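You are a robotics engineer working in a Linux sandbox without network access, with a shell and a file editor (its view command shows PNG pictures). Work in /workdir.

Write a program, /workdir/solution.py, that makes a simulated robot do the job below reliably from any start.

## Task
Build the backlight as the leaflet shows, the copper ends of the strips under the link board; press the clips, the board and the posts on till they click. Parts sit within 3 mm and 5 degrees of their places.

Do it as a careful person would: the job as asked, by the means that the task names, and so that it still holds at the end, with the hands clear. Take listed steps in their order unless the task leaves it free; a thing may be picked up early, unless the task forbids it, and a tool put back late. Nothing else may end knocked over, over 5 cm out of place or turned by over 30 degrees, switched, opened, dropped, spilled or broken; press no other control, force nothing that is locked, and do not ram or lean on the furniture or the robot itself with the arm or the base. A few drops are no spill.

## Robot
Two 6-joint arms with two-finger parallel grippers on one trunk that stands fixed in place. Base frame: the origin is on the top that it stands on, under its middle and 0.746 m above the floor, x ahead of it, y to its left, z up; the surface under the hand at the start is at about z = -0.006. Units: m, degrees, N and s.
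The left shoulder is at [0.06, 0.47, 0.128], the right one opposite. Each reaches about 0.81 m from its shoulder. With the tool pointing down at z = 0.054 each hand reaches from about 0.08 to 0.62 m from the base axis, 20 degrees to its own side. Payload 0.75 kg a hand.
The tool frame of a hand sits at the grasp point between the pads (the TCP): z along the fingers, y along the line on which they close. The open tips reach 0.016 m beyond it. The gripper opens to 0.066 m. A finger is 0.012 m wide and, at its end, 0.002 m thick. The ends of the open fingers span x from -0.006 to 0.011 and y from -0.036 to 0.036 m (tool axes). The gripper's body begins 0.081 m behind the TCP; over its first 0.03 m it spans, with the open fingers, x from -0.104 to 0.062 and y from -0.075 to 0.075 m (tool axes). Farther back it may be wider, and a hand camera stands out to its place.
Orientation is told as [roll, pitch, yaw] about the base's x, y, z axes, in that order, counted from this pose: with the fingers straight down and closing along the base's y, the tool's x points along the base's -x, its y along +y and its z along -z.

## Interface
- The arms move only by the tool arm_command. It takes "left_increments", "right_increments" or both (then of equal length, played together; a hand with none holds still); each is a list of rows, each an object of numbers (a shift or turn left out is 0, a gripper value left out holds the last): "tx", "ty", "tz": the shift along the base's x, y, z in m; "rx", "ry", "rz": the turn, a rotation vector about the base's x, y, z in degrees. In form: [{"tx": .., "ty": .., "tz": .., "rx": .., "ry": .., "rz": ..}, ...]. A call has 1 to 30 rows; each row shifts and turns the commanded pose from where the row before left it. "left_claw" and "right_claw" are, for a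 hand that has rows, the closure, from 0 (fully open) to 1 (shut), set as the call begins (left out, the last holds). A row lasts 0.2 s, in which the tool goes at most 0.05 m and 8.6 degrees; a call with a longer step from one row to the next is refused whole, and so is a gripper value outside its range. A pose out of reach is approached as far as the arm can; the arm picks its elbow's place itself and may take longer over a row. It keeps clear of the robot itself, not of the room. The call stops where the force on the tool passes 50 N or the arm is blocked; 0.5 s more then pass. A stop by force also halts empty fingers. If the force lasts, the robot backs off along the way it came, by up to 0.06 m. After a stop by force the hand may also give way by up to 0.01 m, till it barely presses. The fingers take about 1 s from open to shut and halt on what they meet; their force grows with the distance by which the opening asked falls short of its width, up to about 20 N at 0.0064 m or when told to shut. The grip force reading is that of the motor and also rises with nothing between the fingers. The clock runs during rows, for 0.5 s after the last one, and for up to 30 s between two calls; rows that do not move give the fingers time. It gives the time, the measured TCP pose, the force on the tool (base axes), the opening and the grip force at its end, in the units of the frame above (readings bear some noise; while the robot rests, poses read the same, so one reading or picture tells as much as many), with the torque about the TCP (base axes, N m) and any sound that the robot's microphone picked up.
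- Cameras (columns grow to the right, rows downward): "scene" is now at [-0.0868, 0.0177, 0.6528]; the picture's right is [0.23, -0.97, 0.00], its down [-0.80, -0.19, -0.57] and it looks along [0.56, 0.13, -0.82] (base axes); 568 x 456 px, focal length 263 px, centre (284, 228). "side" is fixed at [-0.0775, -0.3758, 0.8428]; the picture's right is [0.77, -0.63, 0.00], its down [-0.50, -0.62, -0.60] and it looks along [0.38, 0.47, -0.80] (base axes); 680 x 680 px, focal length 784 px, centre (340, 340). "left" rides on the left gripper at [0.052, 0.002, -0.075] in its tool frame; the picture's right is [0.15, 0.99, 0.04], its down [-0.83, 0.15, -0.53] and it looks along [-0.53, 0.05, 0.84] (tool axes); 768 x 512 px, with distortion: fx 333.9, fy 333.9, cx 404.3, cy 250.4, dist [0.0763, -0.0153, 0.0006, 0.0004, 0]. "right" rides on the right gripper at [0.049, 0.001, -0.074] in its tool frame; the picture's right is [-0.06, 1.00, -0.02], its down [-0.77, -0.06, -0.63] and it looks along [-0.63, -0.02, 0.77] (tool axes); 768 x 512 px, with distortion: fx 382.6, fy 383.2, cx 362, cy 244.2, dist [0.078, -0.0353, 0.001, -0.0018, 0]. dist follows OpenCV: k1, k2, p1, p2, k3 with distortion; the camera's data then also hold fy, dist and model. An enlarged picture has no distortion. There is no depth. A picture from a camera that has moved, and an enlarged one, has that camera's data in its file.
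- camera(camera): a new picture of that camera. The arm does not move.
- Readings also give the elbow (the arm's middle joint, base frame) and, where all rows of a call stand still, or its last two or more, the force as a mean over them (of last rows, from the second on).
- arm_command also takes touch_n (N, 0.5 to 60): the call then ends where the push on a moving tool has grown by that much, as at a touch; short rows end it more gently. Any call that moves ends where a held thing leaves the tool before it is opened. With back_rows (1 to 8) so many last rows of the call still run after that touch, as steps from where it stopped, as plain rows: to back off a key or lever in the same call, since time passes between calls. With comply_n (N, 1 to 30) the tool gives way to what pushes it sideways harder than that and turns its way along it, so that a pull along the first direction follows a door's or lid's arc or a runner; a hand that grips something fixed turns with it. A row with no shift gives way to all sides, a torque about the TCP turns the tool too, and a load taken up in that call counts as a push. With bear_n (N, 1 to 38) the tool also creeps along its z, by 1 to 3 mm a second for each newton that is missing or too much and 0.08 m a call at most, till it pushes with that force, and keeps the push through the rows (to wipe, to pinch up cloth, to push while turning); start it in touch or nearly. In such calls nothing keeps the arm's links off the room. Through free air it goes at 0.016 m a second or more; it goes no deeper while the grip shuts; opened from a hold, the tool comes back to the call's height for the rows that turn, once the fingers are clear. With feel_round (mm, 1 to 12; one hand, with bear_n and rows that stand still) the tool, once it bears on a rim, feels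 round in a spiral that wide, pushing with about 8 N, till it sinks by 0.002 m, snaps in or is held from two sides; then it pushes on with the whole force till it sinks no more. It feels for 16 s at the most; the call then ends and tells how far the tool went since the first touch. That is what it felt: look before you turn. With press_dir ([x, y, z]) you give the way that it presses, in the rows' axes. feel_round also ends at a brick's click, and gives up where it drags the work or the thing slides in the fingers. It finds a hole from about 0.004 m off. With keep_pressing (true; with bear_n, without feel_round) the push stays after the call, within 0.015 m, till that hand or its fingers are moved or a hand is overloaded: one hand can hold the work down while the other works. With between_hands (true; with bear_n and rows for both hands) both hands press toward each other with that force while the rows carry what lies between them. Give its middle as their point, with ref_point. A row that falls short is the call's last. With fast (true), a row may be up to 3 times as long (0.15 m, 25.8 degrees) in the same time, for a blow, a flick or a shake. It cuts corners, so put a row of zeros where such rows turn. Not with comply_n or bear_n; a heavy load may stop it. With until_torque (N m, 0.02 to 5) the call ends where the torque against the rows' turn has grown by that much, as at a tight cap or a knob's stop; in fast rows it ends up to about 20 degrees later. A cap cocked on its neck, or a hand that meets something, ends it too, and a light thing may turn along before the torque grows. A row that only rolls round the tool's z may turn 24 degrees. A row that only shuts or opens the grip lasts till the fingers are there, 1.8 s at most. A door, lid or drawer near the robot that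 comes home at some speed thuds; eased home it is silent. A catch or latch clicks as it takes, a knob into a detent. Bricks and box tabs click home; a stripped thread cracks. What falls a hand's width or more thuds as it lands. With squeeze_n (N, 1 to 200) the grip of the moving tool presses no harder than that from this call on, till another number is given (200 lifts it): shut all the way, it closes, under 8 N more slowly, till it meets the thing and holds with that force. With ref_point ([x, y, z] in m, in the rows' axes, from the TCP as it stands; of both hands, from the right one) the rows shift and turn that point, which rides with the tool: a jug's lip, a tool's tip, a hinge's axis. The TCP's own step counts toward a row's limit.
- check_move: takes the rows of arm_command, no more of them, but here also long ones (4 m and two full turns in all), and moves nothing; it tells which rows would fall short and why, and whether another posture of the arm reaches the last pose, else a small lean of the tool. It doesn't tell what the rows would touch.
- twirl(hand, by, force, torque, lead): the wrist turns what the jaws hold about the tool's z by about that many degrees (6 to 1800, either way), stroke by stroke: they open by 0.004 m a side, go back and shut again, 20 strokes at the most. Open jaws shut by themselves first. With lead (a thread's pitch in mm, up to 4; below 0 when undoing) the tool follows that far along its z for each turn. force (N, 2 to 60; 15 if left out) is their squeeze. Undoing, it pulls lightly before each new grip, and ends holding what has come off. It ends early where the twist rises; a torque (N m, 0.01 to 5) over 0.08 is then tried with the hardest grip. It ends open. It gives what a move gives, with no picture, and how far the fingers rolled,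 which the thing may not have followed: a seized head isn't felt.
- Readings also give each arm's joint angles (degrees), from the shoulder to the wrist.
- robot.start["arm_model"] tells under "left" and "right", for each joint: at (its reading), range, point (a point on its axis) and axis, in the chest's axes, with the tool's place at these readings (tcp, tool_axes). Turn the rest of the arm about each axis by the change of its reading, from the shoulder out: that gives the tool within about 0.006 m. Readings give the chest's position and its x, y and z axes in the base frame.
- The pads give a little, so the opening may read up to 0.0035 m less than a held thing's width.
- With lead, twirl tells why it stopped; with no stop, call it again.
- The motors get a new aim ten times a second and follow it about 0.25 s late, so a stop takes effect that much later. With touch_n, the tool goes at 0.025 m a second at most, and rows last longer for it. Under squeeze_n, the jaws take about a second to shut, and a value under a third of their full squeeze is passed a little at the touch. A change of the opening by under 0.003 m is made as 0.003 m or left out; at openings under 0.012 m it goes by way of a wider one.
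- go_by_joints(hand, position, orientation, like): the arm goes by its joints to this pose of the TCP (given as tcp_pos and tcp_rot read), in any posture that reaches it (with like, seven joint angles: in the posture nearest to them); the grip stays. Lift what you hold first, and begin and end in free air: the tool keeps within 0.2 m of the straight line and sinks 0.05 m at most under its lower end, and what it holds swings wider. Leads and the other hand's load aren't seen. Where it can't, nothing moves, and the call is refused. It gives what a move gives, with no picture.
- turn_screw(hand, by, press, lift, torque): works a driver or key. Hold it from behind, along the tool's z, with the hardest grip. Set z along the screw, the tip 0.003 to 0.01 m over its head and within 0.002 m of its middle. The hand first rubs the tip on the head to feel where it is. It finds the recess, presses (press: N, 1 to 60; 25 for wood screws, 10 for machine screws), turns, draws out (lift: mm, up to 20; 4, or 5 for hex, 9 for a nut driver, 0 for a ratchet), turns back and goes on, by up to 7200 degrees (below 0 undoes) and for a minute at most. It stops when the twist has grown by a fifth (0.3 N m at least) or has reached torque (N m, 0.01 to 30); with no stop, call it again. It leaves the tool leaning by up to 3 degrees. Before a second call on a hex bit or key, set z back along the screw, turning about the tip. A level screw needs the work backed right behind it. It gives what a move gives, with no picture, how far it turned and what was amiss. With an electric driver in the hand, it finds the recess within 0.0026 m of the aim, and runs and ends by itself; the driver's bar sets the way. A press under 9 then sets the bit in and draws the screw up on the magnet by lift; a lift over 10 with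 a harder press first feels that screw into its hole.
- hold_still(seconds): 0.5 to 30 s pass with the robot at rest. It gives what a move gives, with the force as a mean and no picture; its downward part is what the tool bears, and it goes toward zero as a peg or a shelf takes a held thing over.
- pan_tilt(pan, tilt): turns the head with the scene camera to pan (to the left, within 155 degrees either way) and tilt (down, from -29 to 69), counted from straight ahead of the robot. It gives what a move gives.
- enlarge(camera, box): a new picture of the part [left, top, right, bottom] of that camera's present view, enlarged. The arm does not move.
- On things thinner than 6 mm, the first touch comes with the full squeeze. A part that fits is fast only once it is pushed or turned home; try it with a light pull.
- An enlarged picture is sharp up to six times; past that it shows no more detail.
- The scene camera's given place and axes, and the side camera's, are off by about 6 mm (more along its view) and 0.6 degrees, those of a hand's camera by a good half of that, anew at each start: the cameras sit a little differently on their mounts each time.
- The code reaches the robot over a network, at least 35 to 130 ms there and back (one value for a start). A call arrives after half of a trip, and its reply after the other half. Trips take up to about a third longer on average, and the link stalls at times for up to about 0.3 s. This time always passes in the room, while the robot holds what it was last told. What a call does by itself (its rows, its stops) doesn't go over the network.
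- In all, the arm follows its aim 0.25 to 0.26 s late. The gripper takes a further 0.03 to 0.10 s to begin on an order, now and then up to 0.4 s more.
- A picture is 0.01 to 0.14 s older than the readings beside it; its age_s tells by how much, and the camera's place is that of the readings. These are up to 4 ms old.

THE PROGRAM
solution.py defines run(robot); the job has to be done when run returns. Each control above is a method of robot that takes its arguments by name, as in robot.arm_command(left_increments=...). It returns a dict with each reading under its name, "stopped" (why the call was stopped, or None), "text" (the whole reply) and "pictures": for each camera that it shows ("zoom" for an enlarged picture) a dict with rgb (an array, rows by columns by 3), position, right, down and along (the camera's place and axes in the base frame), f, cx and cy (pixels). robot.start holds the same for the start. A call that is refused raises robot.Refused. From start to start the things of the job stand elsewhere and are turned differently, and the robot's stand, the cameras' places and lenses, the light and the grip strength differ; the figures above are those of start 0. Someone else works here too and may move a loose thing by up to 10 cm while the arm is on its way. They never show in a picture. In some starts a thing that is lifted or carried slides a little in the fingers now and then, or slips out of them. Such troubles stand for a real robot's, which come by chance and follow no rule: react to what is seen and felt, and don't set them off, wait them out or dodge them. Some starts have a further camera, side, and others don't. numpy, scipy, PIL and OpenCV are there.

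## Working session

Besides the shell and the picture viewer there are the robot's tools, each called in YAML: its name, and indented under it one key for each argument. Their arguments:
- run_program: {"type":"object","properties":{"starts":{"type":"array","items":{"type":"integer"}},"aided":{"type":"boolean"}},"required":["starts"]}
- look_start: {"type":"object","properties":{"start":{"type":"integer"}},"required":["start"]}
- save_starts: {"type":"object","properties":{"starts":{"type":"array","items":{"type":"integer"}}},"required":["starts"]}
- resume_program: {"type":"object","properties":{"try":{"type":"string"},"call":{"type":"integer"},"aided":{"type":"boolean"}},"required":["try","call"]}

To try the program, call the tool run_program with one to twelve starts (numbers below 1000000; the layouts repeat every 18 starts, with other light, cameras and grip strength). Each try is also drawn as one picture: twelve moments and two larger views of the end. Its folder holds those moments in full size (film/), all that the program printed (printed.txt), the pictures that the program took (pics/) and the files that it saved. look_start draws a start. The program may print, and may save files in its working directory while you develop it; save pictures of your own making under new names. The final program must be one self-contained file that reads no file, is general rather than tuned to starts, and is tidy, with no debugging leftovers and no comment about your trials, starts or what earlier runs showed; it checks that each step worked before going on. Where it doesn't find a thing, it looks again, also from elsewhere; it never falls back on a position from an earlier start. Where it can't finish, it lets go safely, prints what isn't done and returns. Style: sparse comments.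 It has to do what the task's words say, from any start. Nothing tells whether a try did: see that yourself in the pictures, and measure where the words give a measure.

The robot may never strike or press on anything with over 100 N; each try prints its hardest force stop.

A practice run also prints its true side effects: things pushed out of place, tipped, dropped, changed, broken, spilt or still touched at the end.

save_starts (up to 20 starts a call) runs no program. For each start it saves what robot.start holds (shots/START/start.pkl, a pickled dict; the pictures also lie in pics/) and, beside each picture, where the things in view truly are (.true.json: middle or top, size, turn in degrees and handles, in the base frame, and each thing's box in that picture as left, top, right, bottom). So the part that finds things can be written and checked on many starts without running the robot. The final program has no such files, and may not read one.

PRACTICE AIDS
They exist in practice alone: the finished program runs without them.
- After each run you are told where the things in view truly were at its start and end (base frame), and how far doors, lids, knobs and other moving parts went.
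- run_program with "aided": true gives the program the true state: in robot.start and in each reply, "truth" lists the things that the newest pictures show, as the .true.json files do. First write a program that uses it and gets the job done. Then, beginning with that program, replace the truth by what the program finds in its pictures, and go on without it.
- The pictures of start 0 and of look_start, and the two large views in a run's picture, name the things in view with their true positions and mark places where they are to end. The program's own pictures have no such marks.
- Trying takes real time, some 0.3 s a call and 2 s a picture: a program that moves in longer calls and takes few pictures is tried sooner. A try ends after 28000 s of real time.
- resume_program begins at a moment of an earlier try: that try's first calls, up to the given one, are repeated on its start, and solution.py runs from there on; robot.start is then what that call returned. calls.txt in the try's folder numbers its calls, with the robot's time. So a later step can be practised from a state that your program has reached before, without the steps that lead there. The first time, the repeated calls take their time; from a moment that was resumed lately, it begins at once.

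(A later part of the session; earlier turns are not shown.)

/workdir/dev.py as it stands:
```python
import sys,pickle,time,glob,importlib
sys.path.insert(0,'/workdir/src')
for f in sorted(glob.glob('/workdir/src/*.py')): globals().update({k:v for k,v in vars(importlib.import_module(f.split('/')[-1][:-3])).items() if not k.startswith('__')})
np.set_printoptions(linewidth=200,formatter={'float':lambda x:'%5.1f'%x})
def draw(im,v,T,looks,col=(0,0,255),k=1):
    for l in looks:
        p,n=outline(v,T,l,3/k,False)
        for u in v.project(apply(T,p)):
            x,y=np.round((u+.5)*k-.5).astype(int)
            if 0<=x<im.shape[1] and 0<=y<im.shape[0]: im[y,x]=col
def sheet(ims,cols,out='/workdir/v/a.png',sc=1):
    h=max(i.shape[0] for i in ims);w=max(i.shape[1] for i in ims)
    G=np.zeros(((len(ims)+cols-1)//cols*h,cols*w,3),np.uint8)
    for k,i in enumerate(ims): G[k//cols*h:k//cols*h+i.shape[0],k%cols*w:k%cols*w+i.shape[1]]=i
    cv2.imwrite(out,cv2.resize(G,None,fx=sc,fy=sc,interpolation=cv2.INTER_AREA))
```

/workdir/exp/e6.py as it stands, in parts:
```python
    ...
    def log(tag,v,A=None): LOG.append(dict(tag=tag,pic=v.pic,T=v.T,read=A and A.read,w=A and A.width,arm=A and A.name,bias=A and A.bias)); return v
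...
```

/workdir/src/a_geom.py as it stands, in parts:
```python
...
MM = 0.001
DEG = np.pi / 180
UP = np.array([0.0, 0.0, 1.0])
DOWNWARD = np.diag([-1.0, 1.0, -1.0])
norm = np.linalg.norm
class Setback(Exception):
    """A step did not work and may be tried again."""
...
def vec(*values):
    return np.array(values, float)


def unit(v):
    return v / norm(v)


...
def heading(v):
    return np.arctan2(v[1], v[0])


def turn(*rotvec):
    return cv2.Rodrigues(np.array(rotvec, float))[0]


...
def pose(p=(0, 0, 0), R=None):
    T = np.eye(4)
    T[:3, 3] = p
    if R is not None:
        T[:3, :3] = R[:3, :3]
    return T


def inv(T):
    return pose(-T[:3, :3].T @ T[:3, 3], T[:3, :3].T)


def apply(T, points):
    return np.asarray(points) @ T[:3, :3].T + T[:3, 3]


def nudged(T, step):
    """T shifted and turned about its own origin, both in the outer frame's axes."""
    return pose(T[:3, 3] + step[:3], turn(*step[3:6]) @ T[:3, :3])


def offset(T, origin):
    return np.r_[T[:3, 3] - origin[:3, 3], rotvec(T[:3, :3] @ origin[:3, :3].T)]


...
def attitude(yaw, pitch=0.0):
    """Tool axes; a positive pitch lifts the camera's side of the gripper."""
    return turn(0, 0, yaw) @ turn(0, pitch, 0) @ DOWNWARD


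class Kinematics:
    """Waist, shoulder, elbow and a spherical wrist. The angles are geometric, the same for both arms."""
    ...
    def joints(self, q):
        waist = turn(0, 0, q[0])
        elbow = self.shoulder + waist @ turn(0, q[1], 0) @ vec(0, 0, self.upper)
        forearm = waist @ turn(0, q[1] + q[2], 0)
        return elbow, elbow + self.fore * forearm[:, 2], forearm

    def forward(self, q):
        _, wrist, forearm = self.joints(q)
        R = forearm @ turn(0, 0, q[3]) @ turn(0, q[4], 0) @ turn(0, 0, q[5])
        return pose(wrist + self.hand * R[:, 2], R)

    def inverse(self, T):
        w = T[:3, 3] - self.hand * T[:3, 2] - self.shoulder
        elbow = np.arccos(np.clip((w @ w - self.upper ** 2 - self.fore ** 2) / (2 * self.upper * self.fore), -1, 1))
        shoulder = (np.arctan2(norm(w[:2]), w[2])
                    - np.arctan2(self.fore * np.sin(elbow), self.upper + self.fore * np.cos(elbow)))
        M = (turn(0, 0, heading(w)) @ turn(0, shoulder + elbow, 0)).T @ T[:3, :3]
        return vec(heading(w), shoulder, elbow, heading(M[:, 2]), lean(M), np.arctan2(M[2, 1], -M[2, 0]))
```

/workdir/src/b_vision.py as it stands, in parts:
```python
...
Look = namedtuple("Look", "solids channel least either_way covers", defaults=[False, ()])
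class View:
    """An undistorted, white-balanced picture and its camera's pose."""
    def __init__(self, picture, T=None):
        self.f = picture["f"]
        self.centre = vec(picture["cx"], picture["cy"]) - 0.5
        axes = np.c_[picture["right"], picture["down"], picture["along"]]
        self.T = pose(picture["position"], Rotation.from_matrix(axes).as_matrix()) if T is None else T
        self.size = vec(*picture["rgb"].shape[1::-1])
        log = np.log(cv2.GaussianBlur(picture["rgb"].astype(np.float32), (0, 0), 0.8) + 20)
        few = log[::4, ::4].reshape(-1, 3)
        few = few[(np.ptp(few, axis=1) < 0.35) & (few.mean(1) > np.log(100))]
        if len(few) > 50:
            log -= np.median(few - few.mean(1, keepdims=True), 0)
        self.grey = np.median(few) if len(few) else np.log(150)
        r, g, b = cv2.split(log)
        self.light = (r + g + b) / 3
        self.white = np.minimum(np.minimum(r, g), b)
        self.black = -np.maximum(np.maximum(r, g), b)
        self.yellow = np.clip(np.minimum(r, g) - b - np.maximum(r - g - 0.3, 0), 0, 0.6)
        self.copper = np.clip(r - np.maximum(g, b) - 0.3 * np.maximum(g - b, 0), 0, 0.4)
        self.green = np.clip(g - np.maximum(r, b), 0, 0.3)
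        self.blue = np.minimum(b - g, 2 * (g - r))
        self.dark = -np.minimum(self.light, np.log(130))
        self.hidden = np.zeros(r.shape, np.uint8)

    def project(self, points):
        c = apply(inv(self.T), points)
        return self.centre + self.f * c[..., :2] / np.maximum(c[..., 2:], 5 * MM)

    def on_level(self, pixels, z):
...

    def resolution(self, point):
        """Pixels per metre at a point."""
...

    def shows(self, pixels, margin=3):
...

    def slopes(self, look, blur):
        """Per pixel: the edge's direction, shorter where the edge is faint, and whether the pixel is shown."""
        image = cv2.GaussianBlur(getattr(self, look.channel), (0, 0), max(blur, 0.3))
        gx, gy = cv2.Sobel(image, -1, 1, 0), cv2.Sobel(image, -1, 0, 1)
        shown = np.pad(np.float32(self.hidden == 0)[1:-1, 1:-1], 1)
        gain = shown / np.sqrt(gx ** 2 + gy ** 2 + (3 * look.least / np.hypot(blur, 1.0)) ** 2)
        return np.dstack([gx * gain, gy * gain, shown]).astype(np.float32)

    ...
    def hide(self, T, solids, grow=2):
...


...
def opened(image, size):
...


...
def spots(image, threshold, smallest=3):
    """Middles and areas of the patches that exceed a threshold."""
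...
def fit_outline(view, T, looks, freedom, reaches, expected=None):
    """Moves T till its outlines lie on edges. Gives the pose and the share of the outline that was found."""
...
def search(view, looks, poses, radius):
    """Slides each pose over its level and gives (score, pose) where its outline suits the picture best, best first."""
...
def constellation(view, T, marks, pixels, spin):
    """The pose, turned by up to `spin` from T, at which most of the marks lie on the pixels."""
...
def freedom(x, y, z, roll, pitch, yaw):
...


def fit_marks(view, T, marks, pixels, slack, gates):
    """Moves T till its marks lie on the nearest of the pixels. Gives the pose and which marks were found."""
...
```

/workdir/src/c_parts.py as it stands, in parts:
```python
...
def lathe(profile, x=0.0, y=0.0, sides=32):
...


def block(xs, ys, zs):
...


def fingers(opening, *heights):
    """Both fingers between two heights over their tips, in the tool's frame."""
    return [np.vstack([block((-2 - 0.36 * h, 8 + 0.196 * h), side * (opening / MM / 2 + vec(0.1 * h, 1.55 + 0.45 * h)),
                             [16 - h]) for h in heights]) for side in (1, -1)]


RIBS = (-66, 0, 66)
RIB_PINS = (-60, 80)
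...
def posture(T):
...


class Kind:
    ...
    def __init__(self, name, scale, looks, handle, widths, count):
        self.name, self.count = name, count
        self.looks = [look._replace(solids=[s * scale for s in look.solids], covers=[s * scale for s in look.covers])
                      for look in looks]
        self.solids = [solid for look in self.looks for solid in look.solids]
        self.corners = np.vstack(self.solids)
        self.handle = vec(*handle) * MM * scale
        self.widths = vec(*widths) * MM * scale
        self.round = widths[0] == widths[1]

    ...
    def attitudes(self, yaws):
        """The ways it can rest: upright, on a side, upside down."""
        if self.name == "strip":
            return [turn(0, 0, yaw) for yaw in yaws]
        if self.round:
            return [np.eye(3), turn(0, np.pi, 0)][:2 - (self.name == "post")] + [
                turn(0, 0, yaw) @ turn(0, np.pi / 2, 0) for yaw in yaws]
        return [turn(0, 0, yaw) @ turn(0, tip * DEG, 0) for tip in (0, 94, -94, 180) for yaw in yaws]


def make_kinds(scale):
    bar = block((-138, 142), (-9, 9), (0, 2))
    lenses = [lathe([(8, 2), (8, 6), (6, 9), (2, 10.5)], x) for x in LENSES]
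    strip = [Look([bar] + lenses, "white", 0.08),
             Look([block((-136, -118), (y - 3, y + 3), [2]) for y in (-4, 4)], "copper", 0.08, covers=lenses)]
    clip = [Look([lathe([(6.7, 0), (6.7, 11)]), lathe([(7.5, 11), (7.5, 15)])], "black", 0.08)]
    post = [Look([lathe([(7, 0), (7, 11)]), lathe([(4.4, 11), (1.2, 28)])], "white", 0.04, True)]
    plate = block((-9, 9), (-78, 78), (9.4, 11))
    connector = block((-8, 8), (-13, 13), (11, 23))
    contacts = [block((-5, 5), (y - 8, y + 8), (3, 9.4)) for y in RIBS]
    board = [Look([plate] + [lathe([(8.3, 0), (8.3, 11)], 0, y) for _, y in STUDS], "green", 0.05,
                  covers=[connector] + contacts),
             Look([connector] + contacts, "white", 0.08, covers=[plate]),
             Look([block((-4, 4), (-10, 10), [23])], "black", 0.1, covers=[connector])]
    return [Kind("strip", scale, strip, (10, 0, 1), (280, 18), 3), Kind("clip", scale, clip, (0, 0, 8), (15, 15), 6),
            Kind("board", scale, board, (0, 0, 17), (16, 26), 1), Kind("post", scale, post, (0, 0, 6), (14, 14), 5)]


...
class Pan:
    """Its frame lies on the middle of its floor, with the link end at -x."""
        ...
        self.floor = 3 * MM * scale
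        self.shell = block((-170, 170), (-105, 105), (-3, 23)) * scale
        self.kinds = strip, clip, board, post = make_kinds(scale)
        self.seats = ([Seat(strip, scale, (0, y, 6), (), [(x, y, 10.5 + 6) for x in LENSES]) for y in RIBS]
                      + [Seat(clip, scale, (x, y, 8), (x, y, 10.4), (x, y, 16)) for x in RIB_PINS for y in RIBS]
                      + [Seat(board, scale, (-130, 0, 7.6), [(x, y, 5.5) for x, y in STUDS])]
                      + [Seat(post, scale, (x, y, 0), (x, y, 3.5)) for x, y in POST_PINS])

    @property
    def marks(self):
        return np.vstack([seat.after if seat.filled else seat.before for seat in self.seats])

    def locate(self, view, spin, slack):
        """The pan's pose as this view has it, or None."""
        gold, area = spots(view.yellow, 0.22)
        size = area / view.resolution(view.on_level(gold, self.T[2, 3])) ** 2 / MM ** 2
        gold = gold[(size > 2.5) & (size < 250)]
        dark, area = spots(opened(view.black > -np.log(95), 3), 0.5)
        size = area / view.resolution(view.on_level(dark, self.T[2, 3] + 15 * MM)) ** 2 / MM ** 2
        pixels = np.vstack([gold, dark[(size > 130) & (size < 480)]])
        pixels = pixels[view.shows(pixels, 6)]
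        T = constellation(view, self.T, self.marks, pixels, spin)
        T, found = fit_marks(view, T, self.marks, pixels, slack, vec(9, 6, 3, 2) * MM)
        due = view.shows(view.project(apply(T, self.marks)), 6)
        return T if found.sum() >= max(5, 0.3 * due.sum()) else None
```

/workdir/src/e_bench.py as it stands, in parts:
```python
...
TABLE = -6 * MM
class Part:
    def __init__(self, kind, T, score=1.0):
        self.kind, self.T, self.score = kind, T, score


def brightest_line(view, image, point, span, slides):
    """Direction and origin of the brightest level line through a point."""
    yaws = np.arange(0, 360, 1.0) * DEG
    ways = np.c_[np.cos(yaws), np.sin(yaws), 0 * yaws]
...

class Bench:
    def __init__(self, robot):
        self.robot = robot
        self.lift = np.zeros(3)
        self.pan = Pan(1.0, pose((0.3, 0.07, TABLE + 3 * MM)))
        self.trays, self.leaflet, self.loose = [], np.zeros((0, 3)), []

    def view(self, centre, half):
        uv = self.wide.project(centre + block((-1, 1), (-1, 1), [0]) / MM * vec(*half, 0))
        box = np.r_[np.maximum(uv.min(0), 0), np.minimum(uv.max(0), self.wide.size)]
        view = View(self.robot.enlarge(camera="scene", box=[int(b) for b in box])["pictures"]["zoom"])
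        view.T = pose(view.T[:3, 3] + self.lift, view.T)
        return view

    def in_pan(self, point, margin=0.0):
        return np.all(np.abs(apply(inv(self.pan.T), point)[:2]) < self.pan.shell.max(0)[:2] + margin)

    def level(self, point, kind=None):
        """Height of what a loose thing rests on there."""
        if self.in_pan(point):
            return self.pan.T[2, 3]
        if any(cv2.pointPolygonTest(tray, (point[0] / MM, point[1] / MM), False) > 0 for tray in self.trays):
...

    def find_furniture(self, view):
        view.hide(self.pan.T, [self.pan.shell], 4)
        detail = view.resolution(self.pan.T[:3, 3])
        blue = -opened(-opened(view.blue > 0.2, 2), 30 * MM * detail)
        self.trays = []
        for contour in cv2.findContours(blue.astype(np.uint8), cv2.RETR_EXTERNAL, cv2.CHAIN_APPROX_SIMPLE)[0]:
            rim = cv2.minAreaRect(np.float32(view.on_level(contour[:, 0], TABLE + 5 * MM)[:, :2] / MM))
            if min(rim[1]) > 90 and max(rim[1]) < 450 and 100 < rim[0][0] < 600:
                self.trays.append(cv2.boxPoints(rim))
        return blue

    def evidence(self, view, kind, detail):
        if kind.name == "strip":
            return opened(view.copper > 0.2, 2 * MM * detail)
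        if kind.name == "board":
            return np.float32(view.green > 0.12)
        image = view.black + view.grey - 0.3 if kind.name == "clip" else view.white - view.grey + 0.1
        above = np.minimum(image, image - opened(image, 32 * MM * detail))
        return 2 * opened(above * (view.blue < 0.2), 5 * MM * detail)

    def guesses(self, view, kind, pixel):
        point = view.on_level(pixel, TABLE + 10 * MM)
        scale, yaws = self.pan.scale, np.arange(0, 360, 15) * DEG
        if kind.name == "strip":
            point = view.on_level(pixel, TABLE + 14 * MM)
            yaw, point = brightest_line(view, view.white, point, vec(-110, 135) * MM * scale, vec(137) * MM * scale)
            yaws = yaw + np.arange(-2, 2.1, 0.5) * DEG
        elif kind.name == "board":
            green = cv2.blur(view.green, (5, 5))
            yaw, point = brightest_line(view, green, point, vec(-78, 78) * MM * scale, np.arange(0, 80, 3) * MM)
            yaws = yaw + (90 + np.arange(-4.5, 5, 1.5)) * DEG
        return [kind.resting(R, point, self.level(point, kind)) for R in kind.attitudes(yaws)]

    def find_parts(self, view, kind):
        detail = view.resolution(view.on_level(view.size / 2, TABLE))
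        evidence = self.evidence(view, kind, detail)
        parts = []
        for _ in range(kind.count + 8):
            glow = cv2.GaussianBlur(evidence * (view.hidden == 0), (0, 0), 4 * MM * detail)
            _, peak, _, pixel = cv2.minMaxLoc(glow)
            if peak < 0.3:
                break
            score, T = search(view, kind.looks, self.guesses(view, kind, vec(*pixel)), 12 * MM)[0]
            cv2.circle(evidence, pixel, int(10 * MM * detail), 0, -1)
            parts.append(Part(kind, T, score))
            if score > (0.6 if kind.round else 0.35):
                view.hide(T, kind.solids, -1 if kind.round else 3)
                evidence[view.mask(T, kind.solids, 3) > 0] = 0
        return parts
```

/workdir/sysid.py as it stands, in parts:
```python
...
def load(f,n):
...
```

View /workdir/v/a.png

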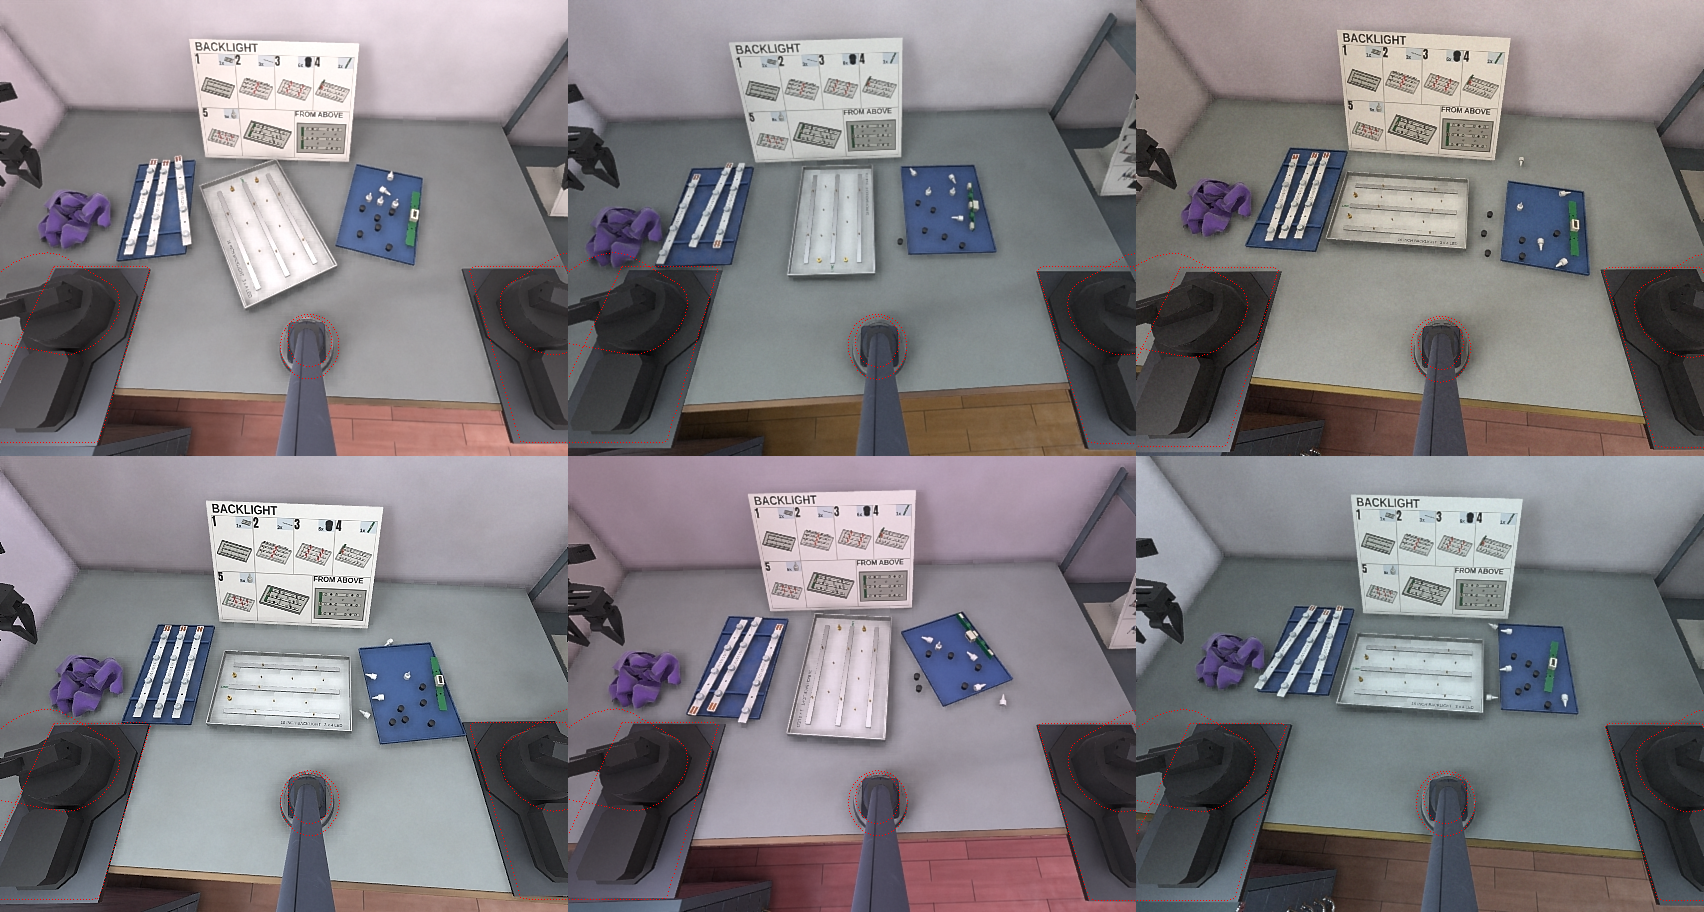

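```bash
cd /workdir && cat > src/d_arm.py <<'E'
from c_parts import *
# ---------------------------------------------------------------- arms

DEAD_BAND = vec(0.3, 0.65, 0.5, 0.08, 0.08, 0.2) * DEG
FULL_OPENING = 66 * MM
ROW_KEYS = ("tx", "ty", "tz", "rx", "ry", "rz")
LIKELY_ERRORS = np.r_[vec(0.7, 0.5, 0.5, 2, 1, 2.5) * DEG, vec(8, 8, 8) * MM, freedom(1, 1, 1, 0.3, 0.3, 0.3)]


class Arm:
    """Moves one hand in spite of joint friction. Poses are true ones; only `q` holds readings."""

    def __init__(self, robot, name):
        self.robot, self.name = robot, name
        self.kin = Kinematics(robot.start["arm_model"][name], np.array(robot.start["chest position"]))
        self.home = pose((0.27, 1.1 * self.kin.shoulder[1], 0.2), attitude(0))
        self.errors, self.sightings = np.zeros(15), []
        self.lead = np.zeros(6)
        self.clicks = 0
        self.load = self.held = None
        self.note(robot.start)
        self.lens = View(robot.start["pictures"][name])
        self.mount = self.camera = inv(self.tool) @ self.lens.T

    def note(self, reply):
        R = Rotation.from_euler("xyz", reply[self.name + "_tcp_rot"], degrees=True).as_matrix()
        self.q = self.kin.inverse(pose(reply[self.name + "_tcp_pos"], R @ DOWNWARD))
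        self.force = np.array(reply[self.name + "_ft_force"])
        self.width = reply[self.name + "_gripper_width"]

    def pose_at(self, q, errors=None):
        """The errors are those of the joints' zeros, of the arm's place and of the fingers on the wrist."""
        e = self.errors if errors is None else errors
        return pose(e[6:9]) @ self.kin.forward(q + e[:6]) @ nudged(np.eye(4), e[9:])

    def angles(self, T):
        e = self.errors
        return self.kin.inverse(pose(-e[6:9]) @ T @ inv(nudged(np.eye(4), e[9:]))) - e[:6]

    @property
    def tool(self):
        return self.pose_at(self.q)

    def learn(self, T):
        """Takes note that the tool has been seen to be at T."""
        self.sightings.append((self.q, T))
        scatter = freedom(0.5, 0.5, 0.5, 0.2, 0.2, 0.1)

        def misfit(e):
            return np.concatenate([offset(seen, self.pose_at(q, e)) / scatter for q, seen in self.sightings]
                                  + [e / LIKELY_ERRORS])

        self.errors = least_squares(misfit, self.errors, x_scale=LIKELY_ERRORS, loss="soft_l1", f_scale=2.5).x

    def follow(self, angles, **options):
        aims = [self.kin.forward(q) for q in angles]
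        steps = [offset(b, a) for a, b in zip(aims, aims[1:])]
        rows = [dict(zip(ROW_KEYS, map(float, np.r_[s[:3], s[3:] / DEG]))) for s in steps]
        for i in range(0, len(rows), 30):
            reply = self.robot.arm_command(**{self.name + "_increments": rows[i:i + 30]}, **options)
            self.note(reply)
            self.clicks += reply["text"].count("click")
            if reply["stopped"]:
                self.lead = np.zeros(6)
                raise Setback(reply["stopped"])

    def path(self, q0, goal):
        """Joint angles along a straight line, as a function of the share of the way."""
        q1 = self.angles(goal)
        p0, p1 = self.kin.forward(q0)[:3, 3], self.kin.forward(q1)[:3, 3]
        return lambda t: self.kin.inverse(pose(p0 + t * (p1 - p0), self.kin.forward(q0 + t * (q1 - q0))))

    def travel(self, *goals, speed=0.035):
        """Straight, eased moves. `lead` is how far each joint's command runs ahead of the joint."""
        aims, q = [self.q + self.lead], self.q
        for goal in goals:
            along = self.path(q, goal)
            coarse = [self.kin.forward(along(t)) for t in np.linspace(0, 1, 9)]
            way = 8 * np.abs([offset(b, a) for a, b in zip(coarse, coarse[1:])]).max(0)
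            pace = np.r_[0.5, np.ones(int(max(norm(way[:3]) / speed, norm(way[3:]) / (7 * DEG)))), 0.5, 0.2]
            for t in np.cumsum(pace) / pace.sum():
                step, q = along(t) - q, along(t)
                self.lead = np.clip(self.lead + 8 * step, -DEAD_BAND, DEAD_BAND)
                aims.append(q + self.lead)
        self.follow(aims + aims[-1:])

    def creep(self, step, joints, axes):
        """Makes a small step with the given joints. The shoulder's detour keeps it from being ignored."""
        q0, here = self.q, self.tool
        J = np.array([offset(self.pose_at(q0 + 1e-5 * d), here) / 1e-5 for d in np.eye(6)]).T
        change = np.zeros(6)
        change[joints] = np.linalg.solve(J[np.ix_(axes, joints)], step[axes])
        lead = np.where(np.abs(change) > 0.03 * DEG, np.sign(change) * DEAD_BAND, 0.5 * self.lead)
        aim = q0 + change + lead
        self.follow([q0 + self.lead, aim - vec(0, np.copysign(0.55, lead[1]), 0, 0, 0, 0) * DEG, aim, aim, aim])
        went = self.q - q0
        lead += change - went
        slid = (np.abs(went) > 0.12 * DEG) | (np.abs(lead) > DEAD_BAND)
        self.lead = np.where(slid, 0.5 * (lead + np.sign(np.where(change, change, lead)) * DEAD_BAND), lead)

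    def settle(self, goal, across=1.0 * MM, height=1.2 * MM, yaw=1.5 * DEG, tilt=2 * DEG, tries=8):
        """Closes the last millimetres, with as few of the big, sticky joints as will do."""
        for _ in range(tries):
            e = offset(goal, self.tool)
            e[:3] = apply(goal, PINCH) - apply(self.tool, PINCH)
            if norm(e[3:5]) > tilt or norm(e[:2]) > 4 * MM:
                self.creep(e, [0, 1, 2, 3, 4, 5], [0, 1, 2, 3, 4, 5])
            elif abs(e[2]) > height:
                self.creep(e, [1, 3, 4, 5], [0, 1, 2, 5])
            elif norm(e[:2]) > across or abs(e[5]) > yaw:
                self.creep(0.75 * e, [3, 4, 5], [0, 1, 5])
            else:
                break

    def grip(self, width):
        self.follow([self.q] * 2, **{self.name + "_claw": float(np.clip(1 - width / FULL_OPENING, 0, 1))})

    def look(self, points=None):
        """A picture from this hand, enlarged round the points if any, with the fingers blanked out."""
        box = np.r_[0, 0, self.lens.size]
        if points is not None:
            self.lens.T = self.tool @ self.camera
            uv = self.lens.project(points)
            low = np.clip(uv.min(0), 0, self.lens.size - 100)
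            box = np.r_[low, np.clip(uv.max(0), low + 100, self.lens.size)]
        view = View(self.robot.enlarge(camera=self.name, box=[int(b) for b in box])["pictures"]["zoom"])
        self.q = self.kin.inverse(view.T @ inv(self.mount))
        view.T = self.tool @ self.camera
        view.hide(self.tool, fingers(self.width, 0, 80), round(0.5 * MM * view.resolution(self.tool[:3, 3])))
        return view

    def find_own_fingers(self):
        """Corrects the camera's place on the hand; the open fingers must stand against something light."""
        view = self.look(apply(self.tool, block((-25, 25), (-55, 55), [5])))
        view.T = self.mount
        view.hidden = view.mask(np.eye(4), fingers(self.width, 24, 60), 2)
        T, share = fit_outline(view, np.eye(4), [Look(fingers(self.width, 0, 25), "dark", 0.15)],
                               freedom(3, 3, 3, 0.3, 0.3, 0.3), (50, 40, 30, 20, 12, 8, 5, 3, 3))
        if share < 0.6:
            raise Setback(f"the {self.name} camera does not show its fingers clearly")
        self.camera = inv(T) @ self.mount
E
python3 - <<'E'
s=open('/workdir/src/c_parts.py').read()
s=s.replace('RIBS = (','PINCH = vec(3, 0, 13) * MM\nRIBS = (')
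s=s.replace('''def fingers(''','''def lattice(solid, spacing):
    """Points throughout a solid's bounding box."""
    ticks = [np.linspace(a, b, 1 + int(np.ceil((b - a) / (spacing * MM)))) for a, b in zip(solid.min(0), solid.max(0))]
    return np.stack(np.meshgrid(*ticks), -1).reshape(-1, 3)


def fence(corners, height):
    """Points along a closed polygon."""
    return np.vstack([np.linspace(np.r_[a[:2], height], np.r_[b[:2], height], 2 + int(norm(b - a) / (5 * MM)))
                      for a, b in zip(corners, np.roll(corners, 1, 0))])


def fingers(''')
s=s.replace('''        self.corners = np.vstack(self.solids)
''','''        self.corners = np.vstack([solid[::4] if len(solid) > 8 else lattice(solid, 9) for solid in self.solids])
''')
s=s.replace("(10, 0, 1), (280, 18)","(10, 0, 0), (280, 18)")
a=s.index('    def locate(')
s=s[:a]+'''    def landmarks(self, view):
        """Pixels of what may be pins, lens dots and clips."""
        gold, area = spots(view.yellow, 0.22)
        size = area / view.resolution(view.on_level(gold, self.T[2, 3])) ** 2 / MM ** 2
        gold = gold[(size > 2.5) & (size < 250)]
        dark, area = spots(opened(view.black > -np.log(95), 3), 0.5)
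        size = area / view.resolution(view.on_level(dark, self.T[2, 3] + 15 * MM)) ** 2 / MM ** 2
        pixels = np.vstack([gold, dark[(size > 130) & (size < 480)]])
        return pixels[view.shows(pixels, 6)]

    def locate(self, view, spin, slack):
        """The pan's pose as this view has it, or None."""
        pixels = self.landmarks(view)
        T = constellation(view, self.T, self.marks, pixels, spin)
        T, found = fit_marks(view, T, self.marks, pixels, slack, vec(9, 6, 3, 2) * MM)
        return T if found.sum() >= 6 else None
'''
open('/workdir/src/c_parts.py','w').write(s)

s=open('/workdir/src/e_bench.py').read()
a=s.index('class Bench');b=s.index('    def view(')
s=s[:a]+'''class Bench:
    def __init__(self, robot, arms):
        self.robot = robot
        self.lift = np.zeros(3)
        self.pan = Pan(1.0, pose((0.3, 0.07, TABLE + 3 * MM)))
        self.trays, self.leaflet, self.loose, self.ruled_out = [], [], [], []
        self.furniture = self.wide = None
        mast = [lathe([(55, 0), (55, 25), (55, 50), (35, 75), (35, 100)] + [(28, z) for z in range(120, 320, 20)], sides=16)]
        for x, y, _ in (arm.kin.shoulder / MM for arm in arms):
            mast += [lattice(block((x - 200, x + 108), (y - 106, y + 106), [20]), 14),
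                     lathe([(80, z) for z in range(20, 220, 25)], x, y)]
        self.stands = [solid + TABLE * UP for solid in mast]

'''+s[b:]
s=s.replace('''        view.T = pose(view.T[:3, 3] + self.lift, view.T)
''','''        view.T = pose(view.T[:3, 3] + self.lift, view.T)
        view.hide(np.eye(4), self.stands + self.leaflet, 4)
''')
a=s.index('    def find_furniture');b=s.index('    def evidence')
s=s[:a]+'''    def find_pan(self, measure=False):
        """Finds the pan by its pins. Unless its size is to be measured, that gives the camera's height."""
        for shift in ((0, 0), (0, -0.15), (0, 0.15), (0.1, 0), (-0.1, 0)):
            view = self.view(self.pan.T[:3, 3] + vec(*shift, 0), (0.21, 0.21))
            T = self.pan.locate(view, np.pi if measure else 60 * DEG, freedom(20, 20, 40, 0.3, 0.3, 4))
            if T is not None:
                break
        else:
            raise Setback("the pan is not to be seen")
        camera, floor = view.T[:3, 3], TABLE + self.pan.floor
        if measure:
            self.pan = Pan(self.pan.scale * (camera[2] - floor) / (camera[2] - T[2, 3]), T)
            T = pose(view.on_level(view.project(T[:3, 3]), floor), T)
        self.lift[2] += floor - T[2, 3]
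        self.pan.T = pose((*T[:2, 3], floor), turn(0, 0, heading(T[:, 0])))

    def patches(self, view, mask, close, clean):
        """Outlines, on the table, of the big patches in a mask."""
        detail = view.resolution(self.pan.T[:3, 3]) * MM
        mask = opened(-opened(-opened(mask & (view.hidden == 0), 2), close * detail), clean * detail)
        contours = cv2.findContours(mask.astype(np.uint8), cv2.RETR_EXTERNAL, cv2.CHAIN_APPROX_NONE)[0]
        return [view.on_level(contour[:, 0], TABLE + 4 * MM) for contour in contours]

    def find_furniture(self):
        """The trays, the leaning leaflet and whatever else lies about."""
        self.leaflet = []
        view = self.view(vec(0.33, 0.05, 0), (0.3, 0.58))
        view.hide(self.pan.T, [self.pan.shell], 2)
        x, y, _ = np.moveaxis(view.on_level(np.dstack(np.indices(view.hidden.shape)[::-1]), TABLE), -1, 0)
        view.hidden[(x < 0.03) | (x > 0.67) | (np.abs(y) > 0.75)] = 255
        rims = [cv2.minAreaRect(np.float32(patch[:, :2] / MM)) for patch in self.patches(view, view.blue > 0.2, 34, 10)]
        self.trays = [cv2.boxPoints(rim) for rim in rims if min(rim[1]) > 90]
        points = self.stands + [fence(tray * MM, TABLE + 9 * MM) for tray in self.trays]
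        for patch in self.patches(view, (view.white > view.grey + 0.15) & (np.abs(y) < 0.45), 20, 45):
            left, right = (patch[np.argmax(patch @ vec(-2, side, 0))] for side in (1, -1))
            if norm(left - right) > 0.2:
                rise = 0.3 * UP + 0.09 * unit(np.cross(left - right, UP))
                self.leaflet.append((np.linspace(left, right, 24) + np.linspace(0 * rise, rise, 20)[:, None]).reshape(-1, 3))
        view.hide(np.eye(4), points + self.leaflet, 5)
        for patch in self.patches(view, view.white < view.grey - 0.55, 10, 35):
            points += [patch[::4] + height * UP for height in (0.02, 0.045)]
        self.furniture = np.vstack(points + self.leaflet)

    def obstacles(self, but=None):
        """Points on everything that a hand could meet."""
        pan = self.pan
        inside = [fence(pan.shell[[1, 3, 7, 5]], pan.shell[1, 2]), pan.marks + 4 * MM * UP]
        inside += [apply(seat.T, seat.kind.corners) for seat in pan.seats if seat.filled]
        return np.vstack([self.furniture, apply(pan.T, np.vstack(inside))]
                         + [apply(part.T, part.kind.corners) for part in self.loose if part is not but])

'''+s[b:]
a=s.index('    def find_parts')
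s=s[:a]+'''    def find_parts(self, view, kind):
        detail = view.resolution(view.on_level(view.size / 2, TABLE))
        evidence = self.evidence(view, kind, detail)
        for _ in range(kind.count + 6):
            glow = cv2.GaussianBlur(evidence * (view.hidden == 0), (0, 0), 4 * MM * detail)
            _, peak, _, pixel = cv2.minMaxLoc(glow)
            if peak < 0.15:
                break
            score, T = search(view, kind.looks, self.guesses(view, kind, vec(*pixel)), 13 * MM)[0]
            cv2.circle(evidence, pixel, int(10 * MM * detail), 0, -1)
            if score > (0.55 if kind.round else 0.35):
                view.hide(T, kind.solids, -1 if kind.round else 2)
                evidence[view.mask(T, kind.solids, 3) > 0] = 0
                yield Part(kind, T, score)

    def survey(self):
        """Looks for everything anew; the hands must be at home."""
        self.find_pan()
        self.find_furniture()
        strip, clip, board, post = self.pan.kinds
        seen = []
        for y in (-0.235, 0.07, 0.4):
            view = self.view(vec(0.32, y, 0), (0.25, 0.235))
            view.hide(self.pan.T, [self.pan.shell], 2)
            seen += [part for kind in (strip, board, clip, post) for part in self.find_parts(view, kind)]
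        self.loose = []
        for part in sorted(seen, key=lambda p: p.kind.round - p.score):
            taken = any(norm(apply(other.T, other.kind.corners) - part.middle, axis=1).min() < 8.5 * MM
                        or norm(other.middle - part.middle) < 10 * MM for other in self.loose)
            if not taken and len(self.of_kind(part.kind)) < len(self.pan.open_seats(part.kind)):
                self.loose.append(part)

    def of_kind(self, kind):
        return [part for part in self.loose if part.kind is kind]
'''
s=s.replace('''        self.kind, self.T, self.score = kind, T, score
''','''        self.kind, self.T, self.score = kind, T, score

    @property
    def middle(self):
        return apply(self.T, self.kind.handle)
''')
open('/workdir/src/e_bench.py','w').write(s)
s=open('/workdir/src/c_parts.py').read()
s=s.replace('''    @property
    def marks''','''    def open_seats(self, kind):
        return [seat for seat in self.seats if seat.kind is kind and not seat.filled]

    @property
    def marks''')
open('/workdir/src/c_parts.py','w').write(s)
E
cat >> dev.py <<'E'
class Fake:
    def __init__(s,start,pics): s.start=pickle.load(open(f'/workdir/shots/{start}/start.pkl','rb'));s.pics=pics
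    def enlarge(s,**k): return dict(pictures=dict(zoom=s.pics.pop(0)))
def surveyed(s,run=9):
    D=pickle.load(open(f'/workdir/runs/{run:03d}_start{s}/log.pkl','rb'));P=[e['pic'] for e in D['log'][:5]]
    r=Fake(s,[P[i] for i in(4,4,1,2,4,3)]);arms=[Arm(r,'left'),Arm(r,'right')];B=Bench(r,arms);B.wide=View(P[0])
    B.find_pan(True);B.survey();return B,arms,D
E
cat > t3.py <<'E'
from dev import *
ims=[]
for s in range(9):
    t0=time.time();B,arms,D=surveyed(s)
    o=[]
    for p in sorted(B.loose,key=lambda p:p.kind.name):
        c=apply(p.T,(p.kind.corners.min(0)+p.kind.corners.max(0))/2)
        t=min([t for t in D['truth'] if t['name'].endswith(p.kind.name)],key=lambda t:norm(c-t['centre']))
        bad=norm(c-t['centre'])>.02 or round(t['tilt']/90)!=posture(p.T)
        o.append('%s%d%s'%(p.kind.name[0],p.score*100,'!!' if bad else ''))
    print(s,'%.1fs'%(time.time()-t0),len(o),*o,len(B.obstacles()))
    v=View(D['log'][1]['pic']);im=D['log'][1]['pic']['rgb'][...,::-1].copy()
    for u in v.project(B.obstacles()).astype(int):
        if 0<=u[0]<568 and 0<=u[1]<456: im[u[1],u[0]]=(0,0,255)
    ims.append(im[:340])
sheet(ims[:6],3)
E
python3 t3.py
```

```text
0 3.6s 13 b77 c84 c83 c83 c83 c82 c80 p81 p81!! p55!! s89 s87 s87 4144
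1 4.5s 14 b57 c84 c83 c83 c82 c76 c59!! p79 p79 p66!! p60!! s91 s89 s89 4183
2 3.2s 15 b60 c81!! c81!! c81 c80 c80 c77 p80 p79 p78 p72 p55!! s88 s88 s87 3971
3 3.3s 13 b79 c83 c83 c82 c81 c81 c80 p86 p78 p73 s90 s89 s89 3849
4 3.6s 15 b77 c84 c83 c82 c82 c82 c76 p83 p82 p81 p81 p75 s90 s90 s87 4301
5 4.4s 12 b79 c82 c82 c82 c82 c81!! c81 p74 p72 s91 s91 s90 3827
6 3.7s 13 b60 c83 c82 c81 c80!! c72!! c63!! p83 p82 p76 s90 s89 s88!! 3889
7 3.0s 14 b46 c84 c84 c83 c83 c83 c83 p80 p79 p79 p78 s90 s90 s89 4270
8 3.4s 12 b72 c83!! c83 c83 c82 c81 c81 p77 p75 s89 s89 s88 4019
```

View /workdir/v/a.png

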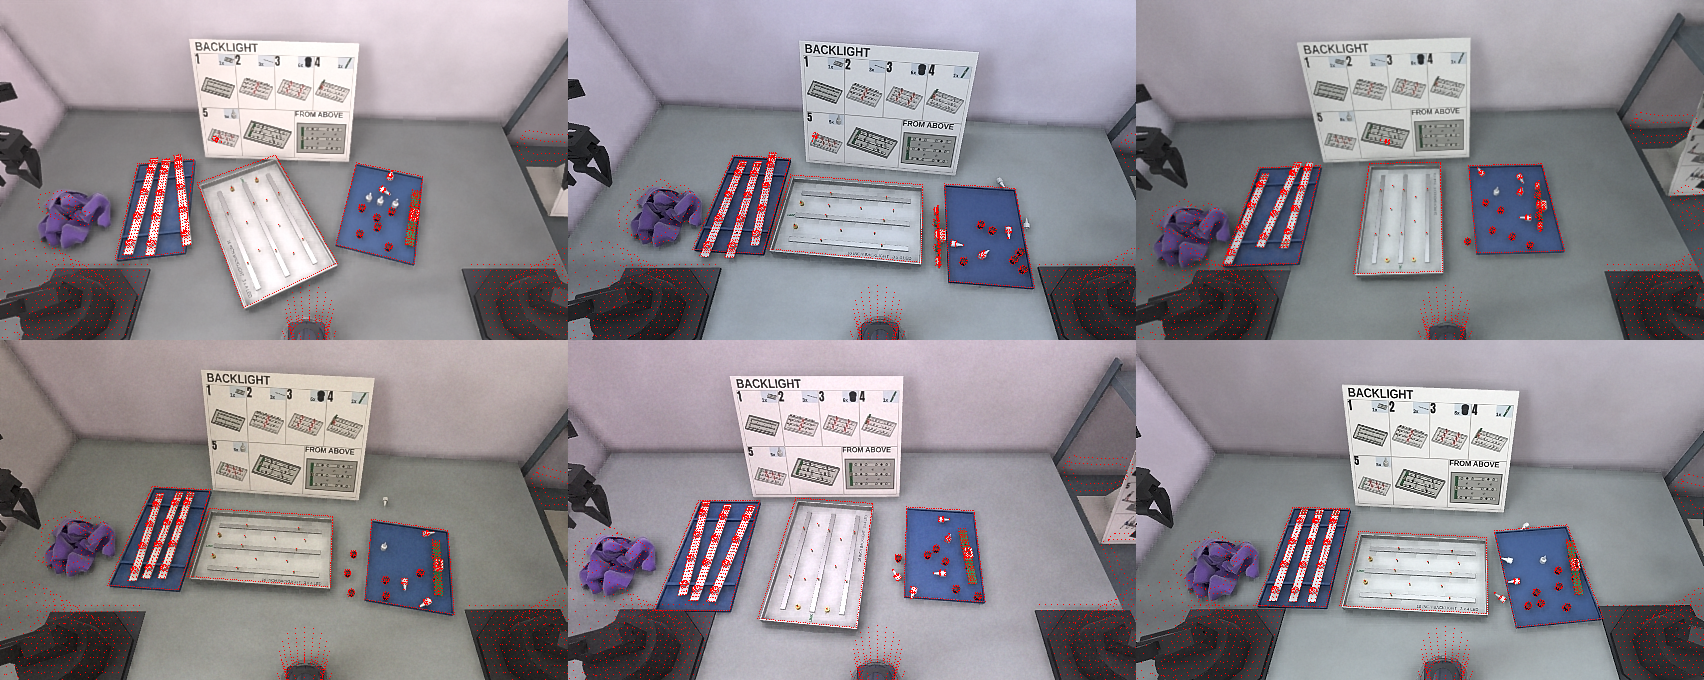

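```bash
cd /workdir && python3 - <<'E'
s=open('src/b_vision.py').read()
s=s.replace("        self.grey = np.median(few) if len(few) else np.log(150)\n","")
s=s.replace('''    def slopes(self''','''    def grey(self):
        """The usual brightness of what is colourless and not hidden."""
        levels = self.white[(self.hidden == 0) & (self.white + self.black > -0.2) & (self.white > np.log(80))]
        return np.percentile(levels, 40) if len(levels) else np.log(150)

    def slopes(self''')
open('src/b_vision.py','w').write(s)
s=open('src/e_bench.py').read()
a=s.index('        image = view.black + view.grey');b=s.index('    def guesses')
s=s[:a]+'''        image = view.black + view.grey() - 0.3 if kind.name == "clip" else view.white - view.grey()
        above = np.minimum(image, image - opened(image, 32 * MM * detail)).clip(0)
        return 3 * opened(above * (view.blue < 0.2), (7 if kind.name == "clip" else 3) * MM * detail)

'''+s[b:]
s=s.replace("view.grey +","view.grey() +").replace("view.grey -","view.grey() -")
s=s.replace("opened(-opened(-opened(mask & (view.hidden == 0), 2), close * detail), clean * detail)","opened(-opened(-1.0 * (mask & (view.hidden == 0)), close * detail), clean * detail)")
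s=s.replace("self.patches(view, view.blue > 0.2, 34, 10)","self.patches(view, opened(view.blue, 2) > 0.2, 34, 10)")
s=s.replace("(np.abs(y) < 0.45), 20, 45)","(np.abs(y) < 0.45), 25, 30)")
s=s.replace("return [np.eye(3), turn(0, np.pi, 0)][:2 - (self.name == \"post\")] + [\n                turn(0, 0, yaw) @ turn(0, np.pi / 2, 0) for yaw in yaws]","return [np.eye(3)] + [turn(0, 0, yaw) @ turn(0, np.pi / 2, 0) for yaw in yaws]")
s=s.replace("if peak < 0.15:","if peak < 0.1:")
open('src/e_bench.py','w').write(s)
s=open('src/c_parts.py').read()
s=s.replace("return [np.eye(3), turn(0, np.pi, 0)][:2 - (self.name == \"post\")] + [\n                turn(0, 0, yaw) @ turn(0, np.pi / 2, 0) for yaw in yaws]","return [np.eye(3)] + [turn(0, 0, yaw) @ turn(0, np.pi / 2, 0) for yaw in yaws]")
open('src/c_parts.py','w').write(s)
E
sed -i "s/'!!' if bad else ''/'!%d!%d'%(posture(p.T),norm(c-t['centre'])*1e3) if bad else ''/; s/sheet(ims\[:6\],3)/sheet(ims,3,sc=.85)/" t3.py; python3 t3.py
```

```text
0 2.9s 15 b77 c84 c83 c83 c83 c82 c80 p82 p81 p81 p81 p77!0!23 s89 s87 s87 4612
1 4.4s 15 b57 c84 c83 c83 c82 c77 c58!1!4 p79 p78 p66!0!9 p63 p61 s91 s89 s89 5151
2 2.6s 14 b60 c81 c81 c81 c80 c80 c77 p80 p79 p78 p72 s88 s88 s87 4259
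3 3.3s 11 b79 c82 c81 c80 c65!1!677 p86 p78 p73 s75 s75 s75 4635
4 3.1s 15 b77 c84 c83 c83 c83 c82 c77 p81 p81 p81 p81 p75 s90 s90 s87 4773
5 3.8s 13 b79 c83 c82 c82 c82 c81 c81 p77 p74 p72 s74 s74 s73 4705
6 3.7s 4 c63!1!708 s75!0!20 s68 s65 4327
7 3.2s 15 b46 c84 c84 c84 c84 c83 c83 p82 p80 p79 p79 p78 s90 s90 s89 4674
8 3.0s 15 b72 c83 c82 c82 c82 c81 c81 p78 p77 p77 p75 p66 s89 s89 s88 4483
```

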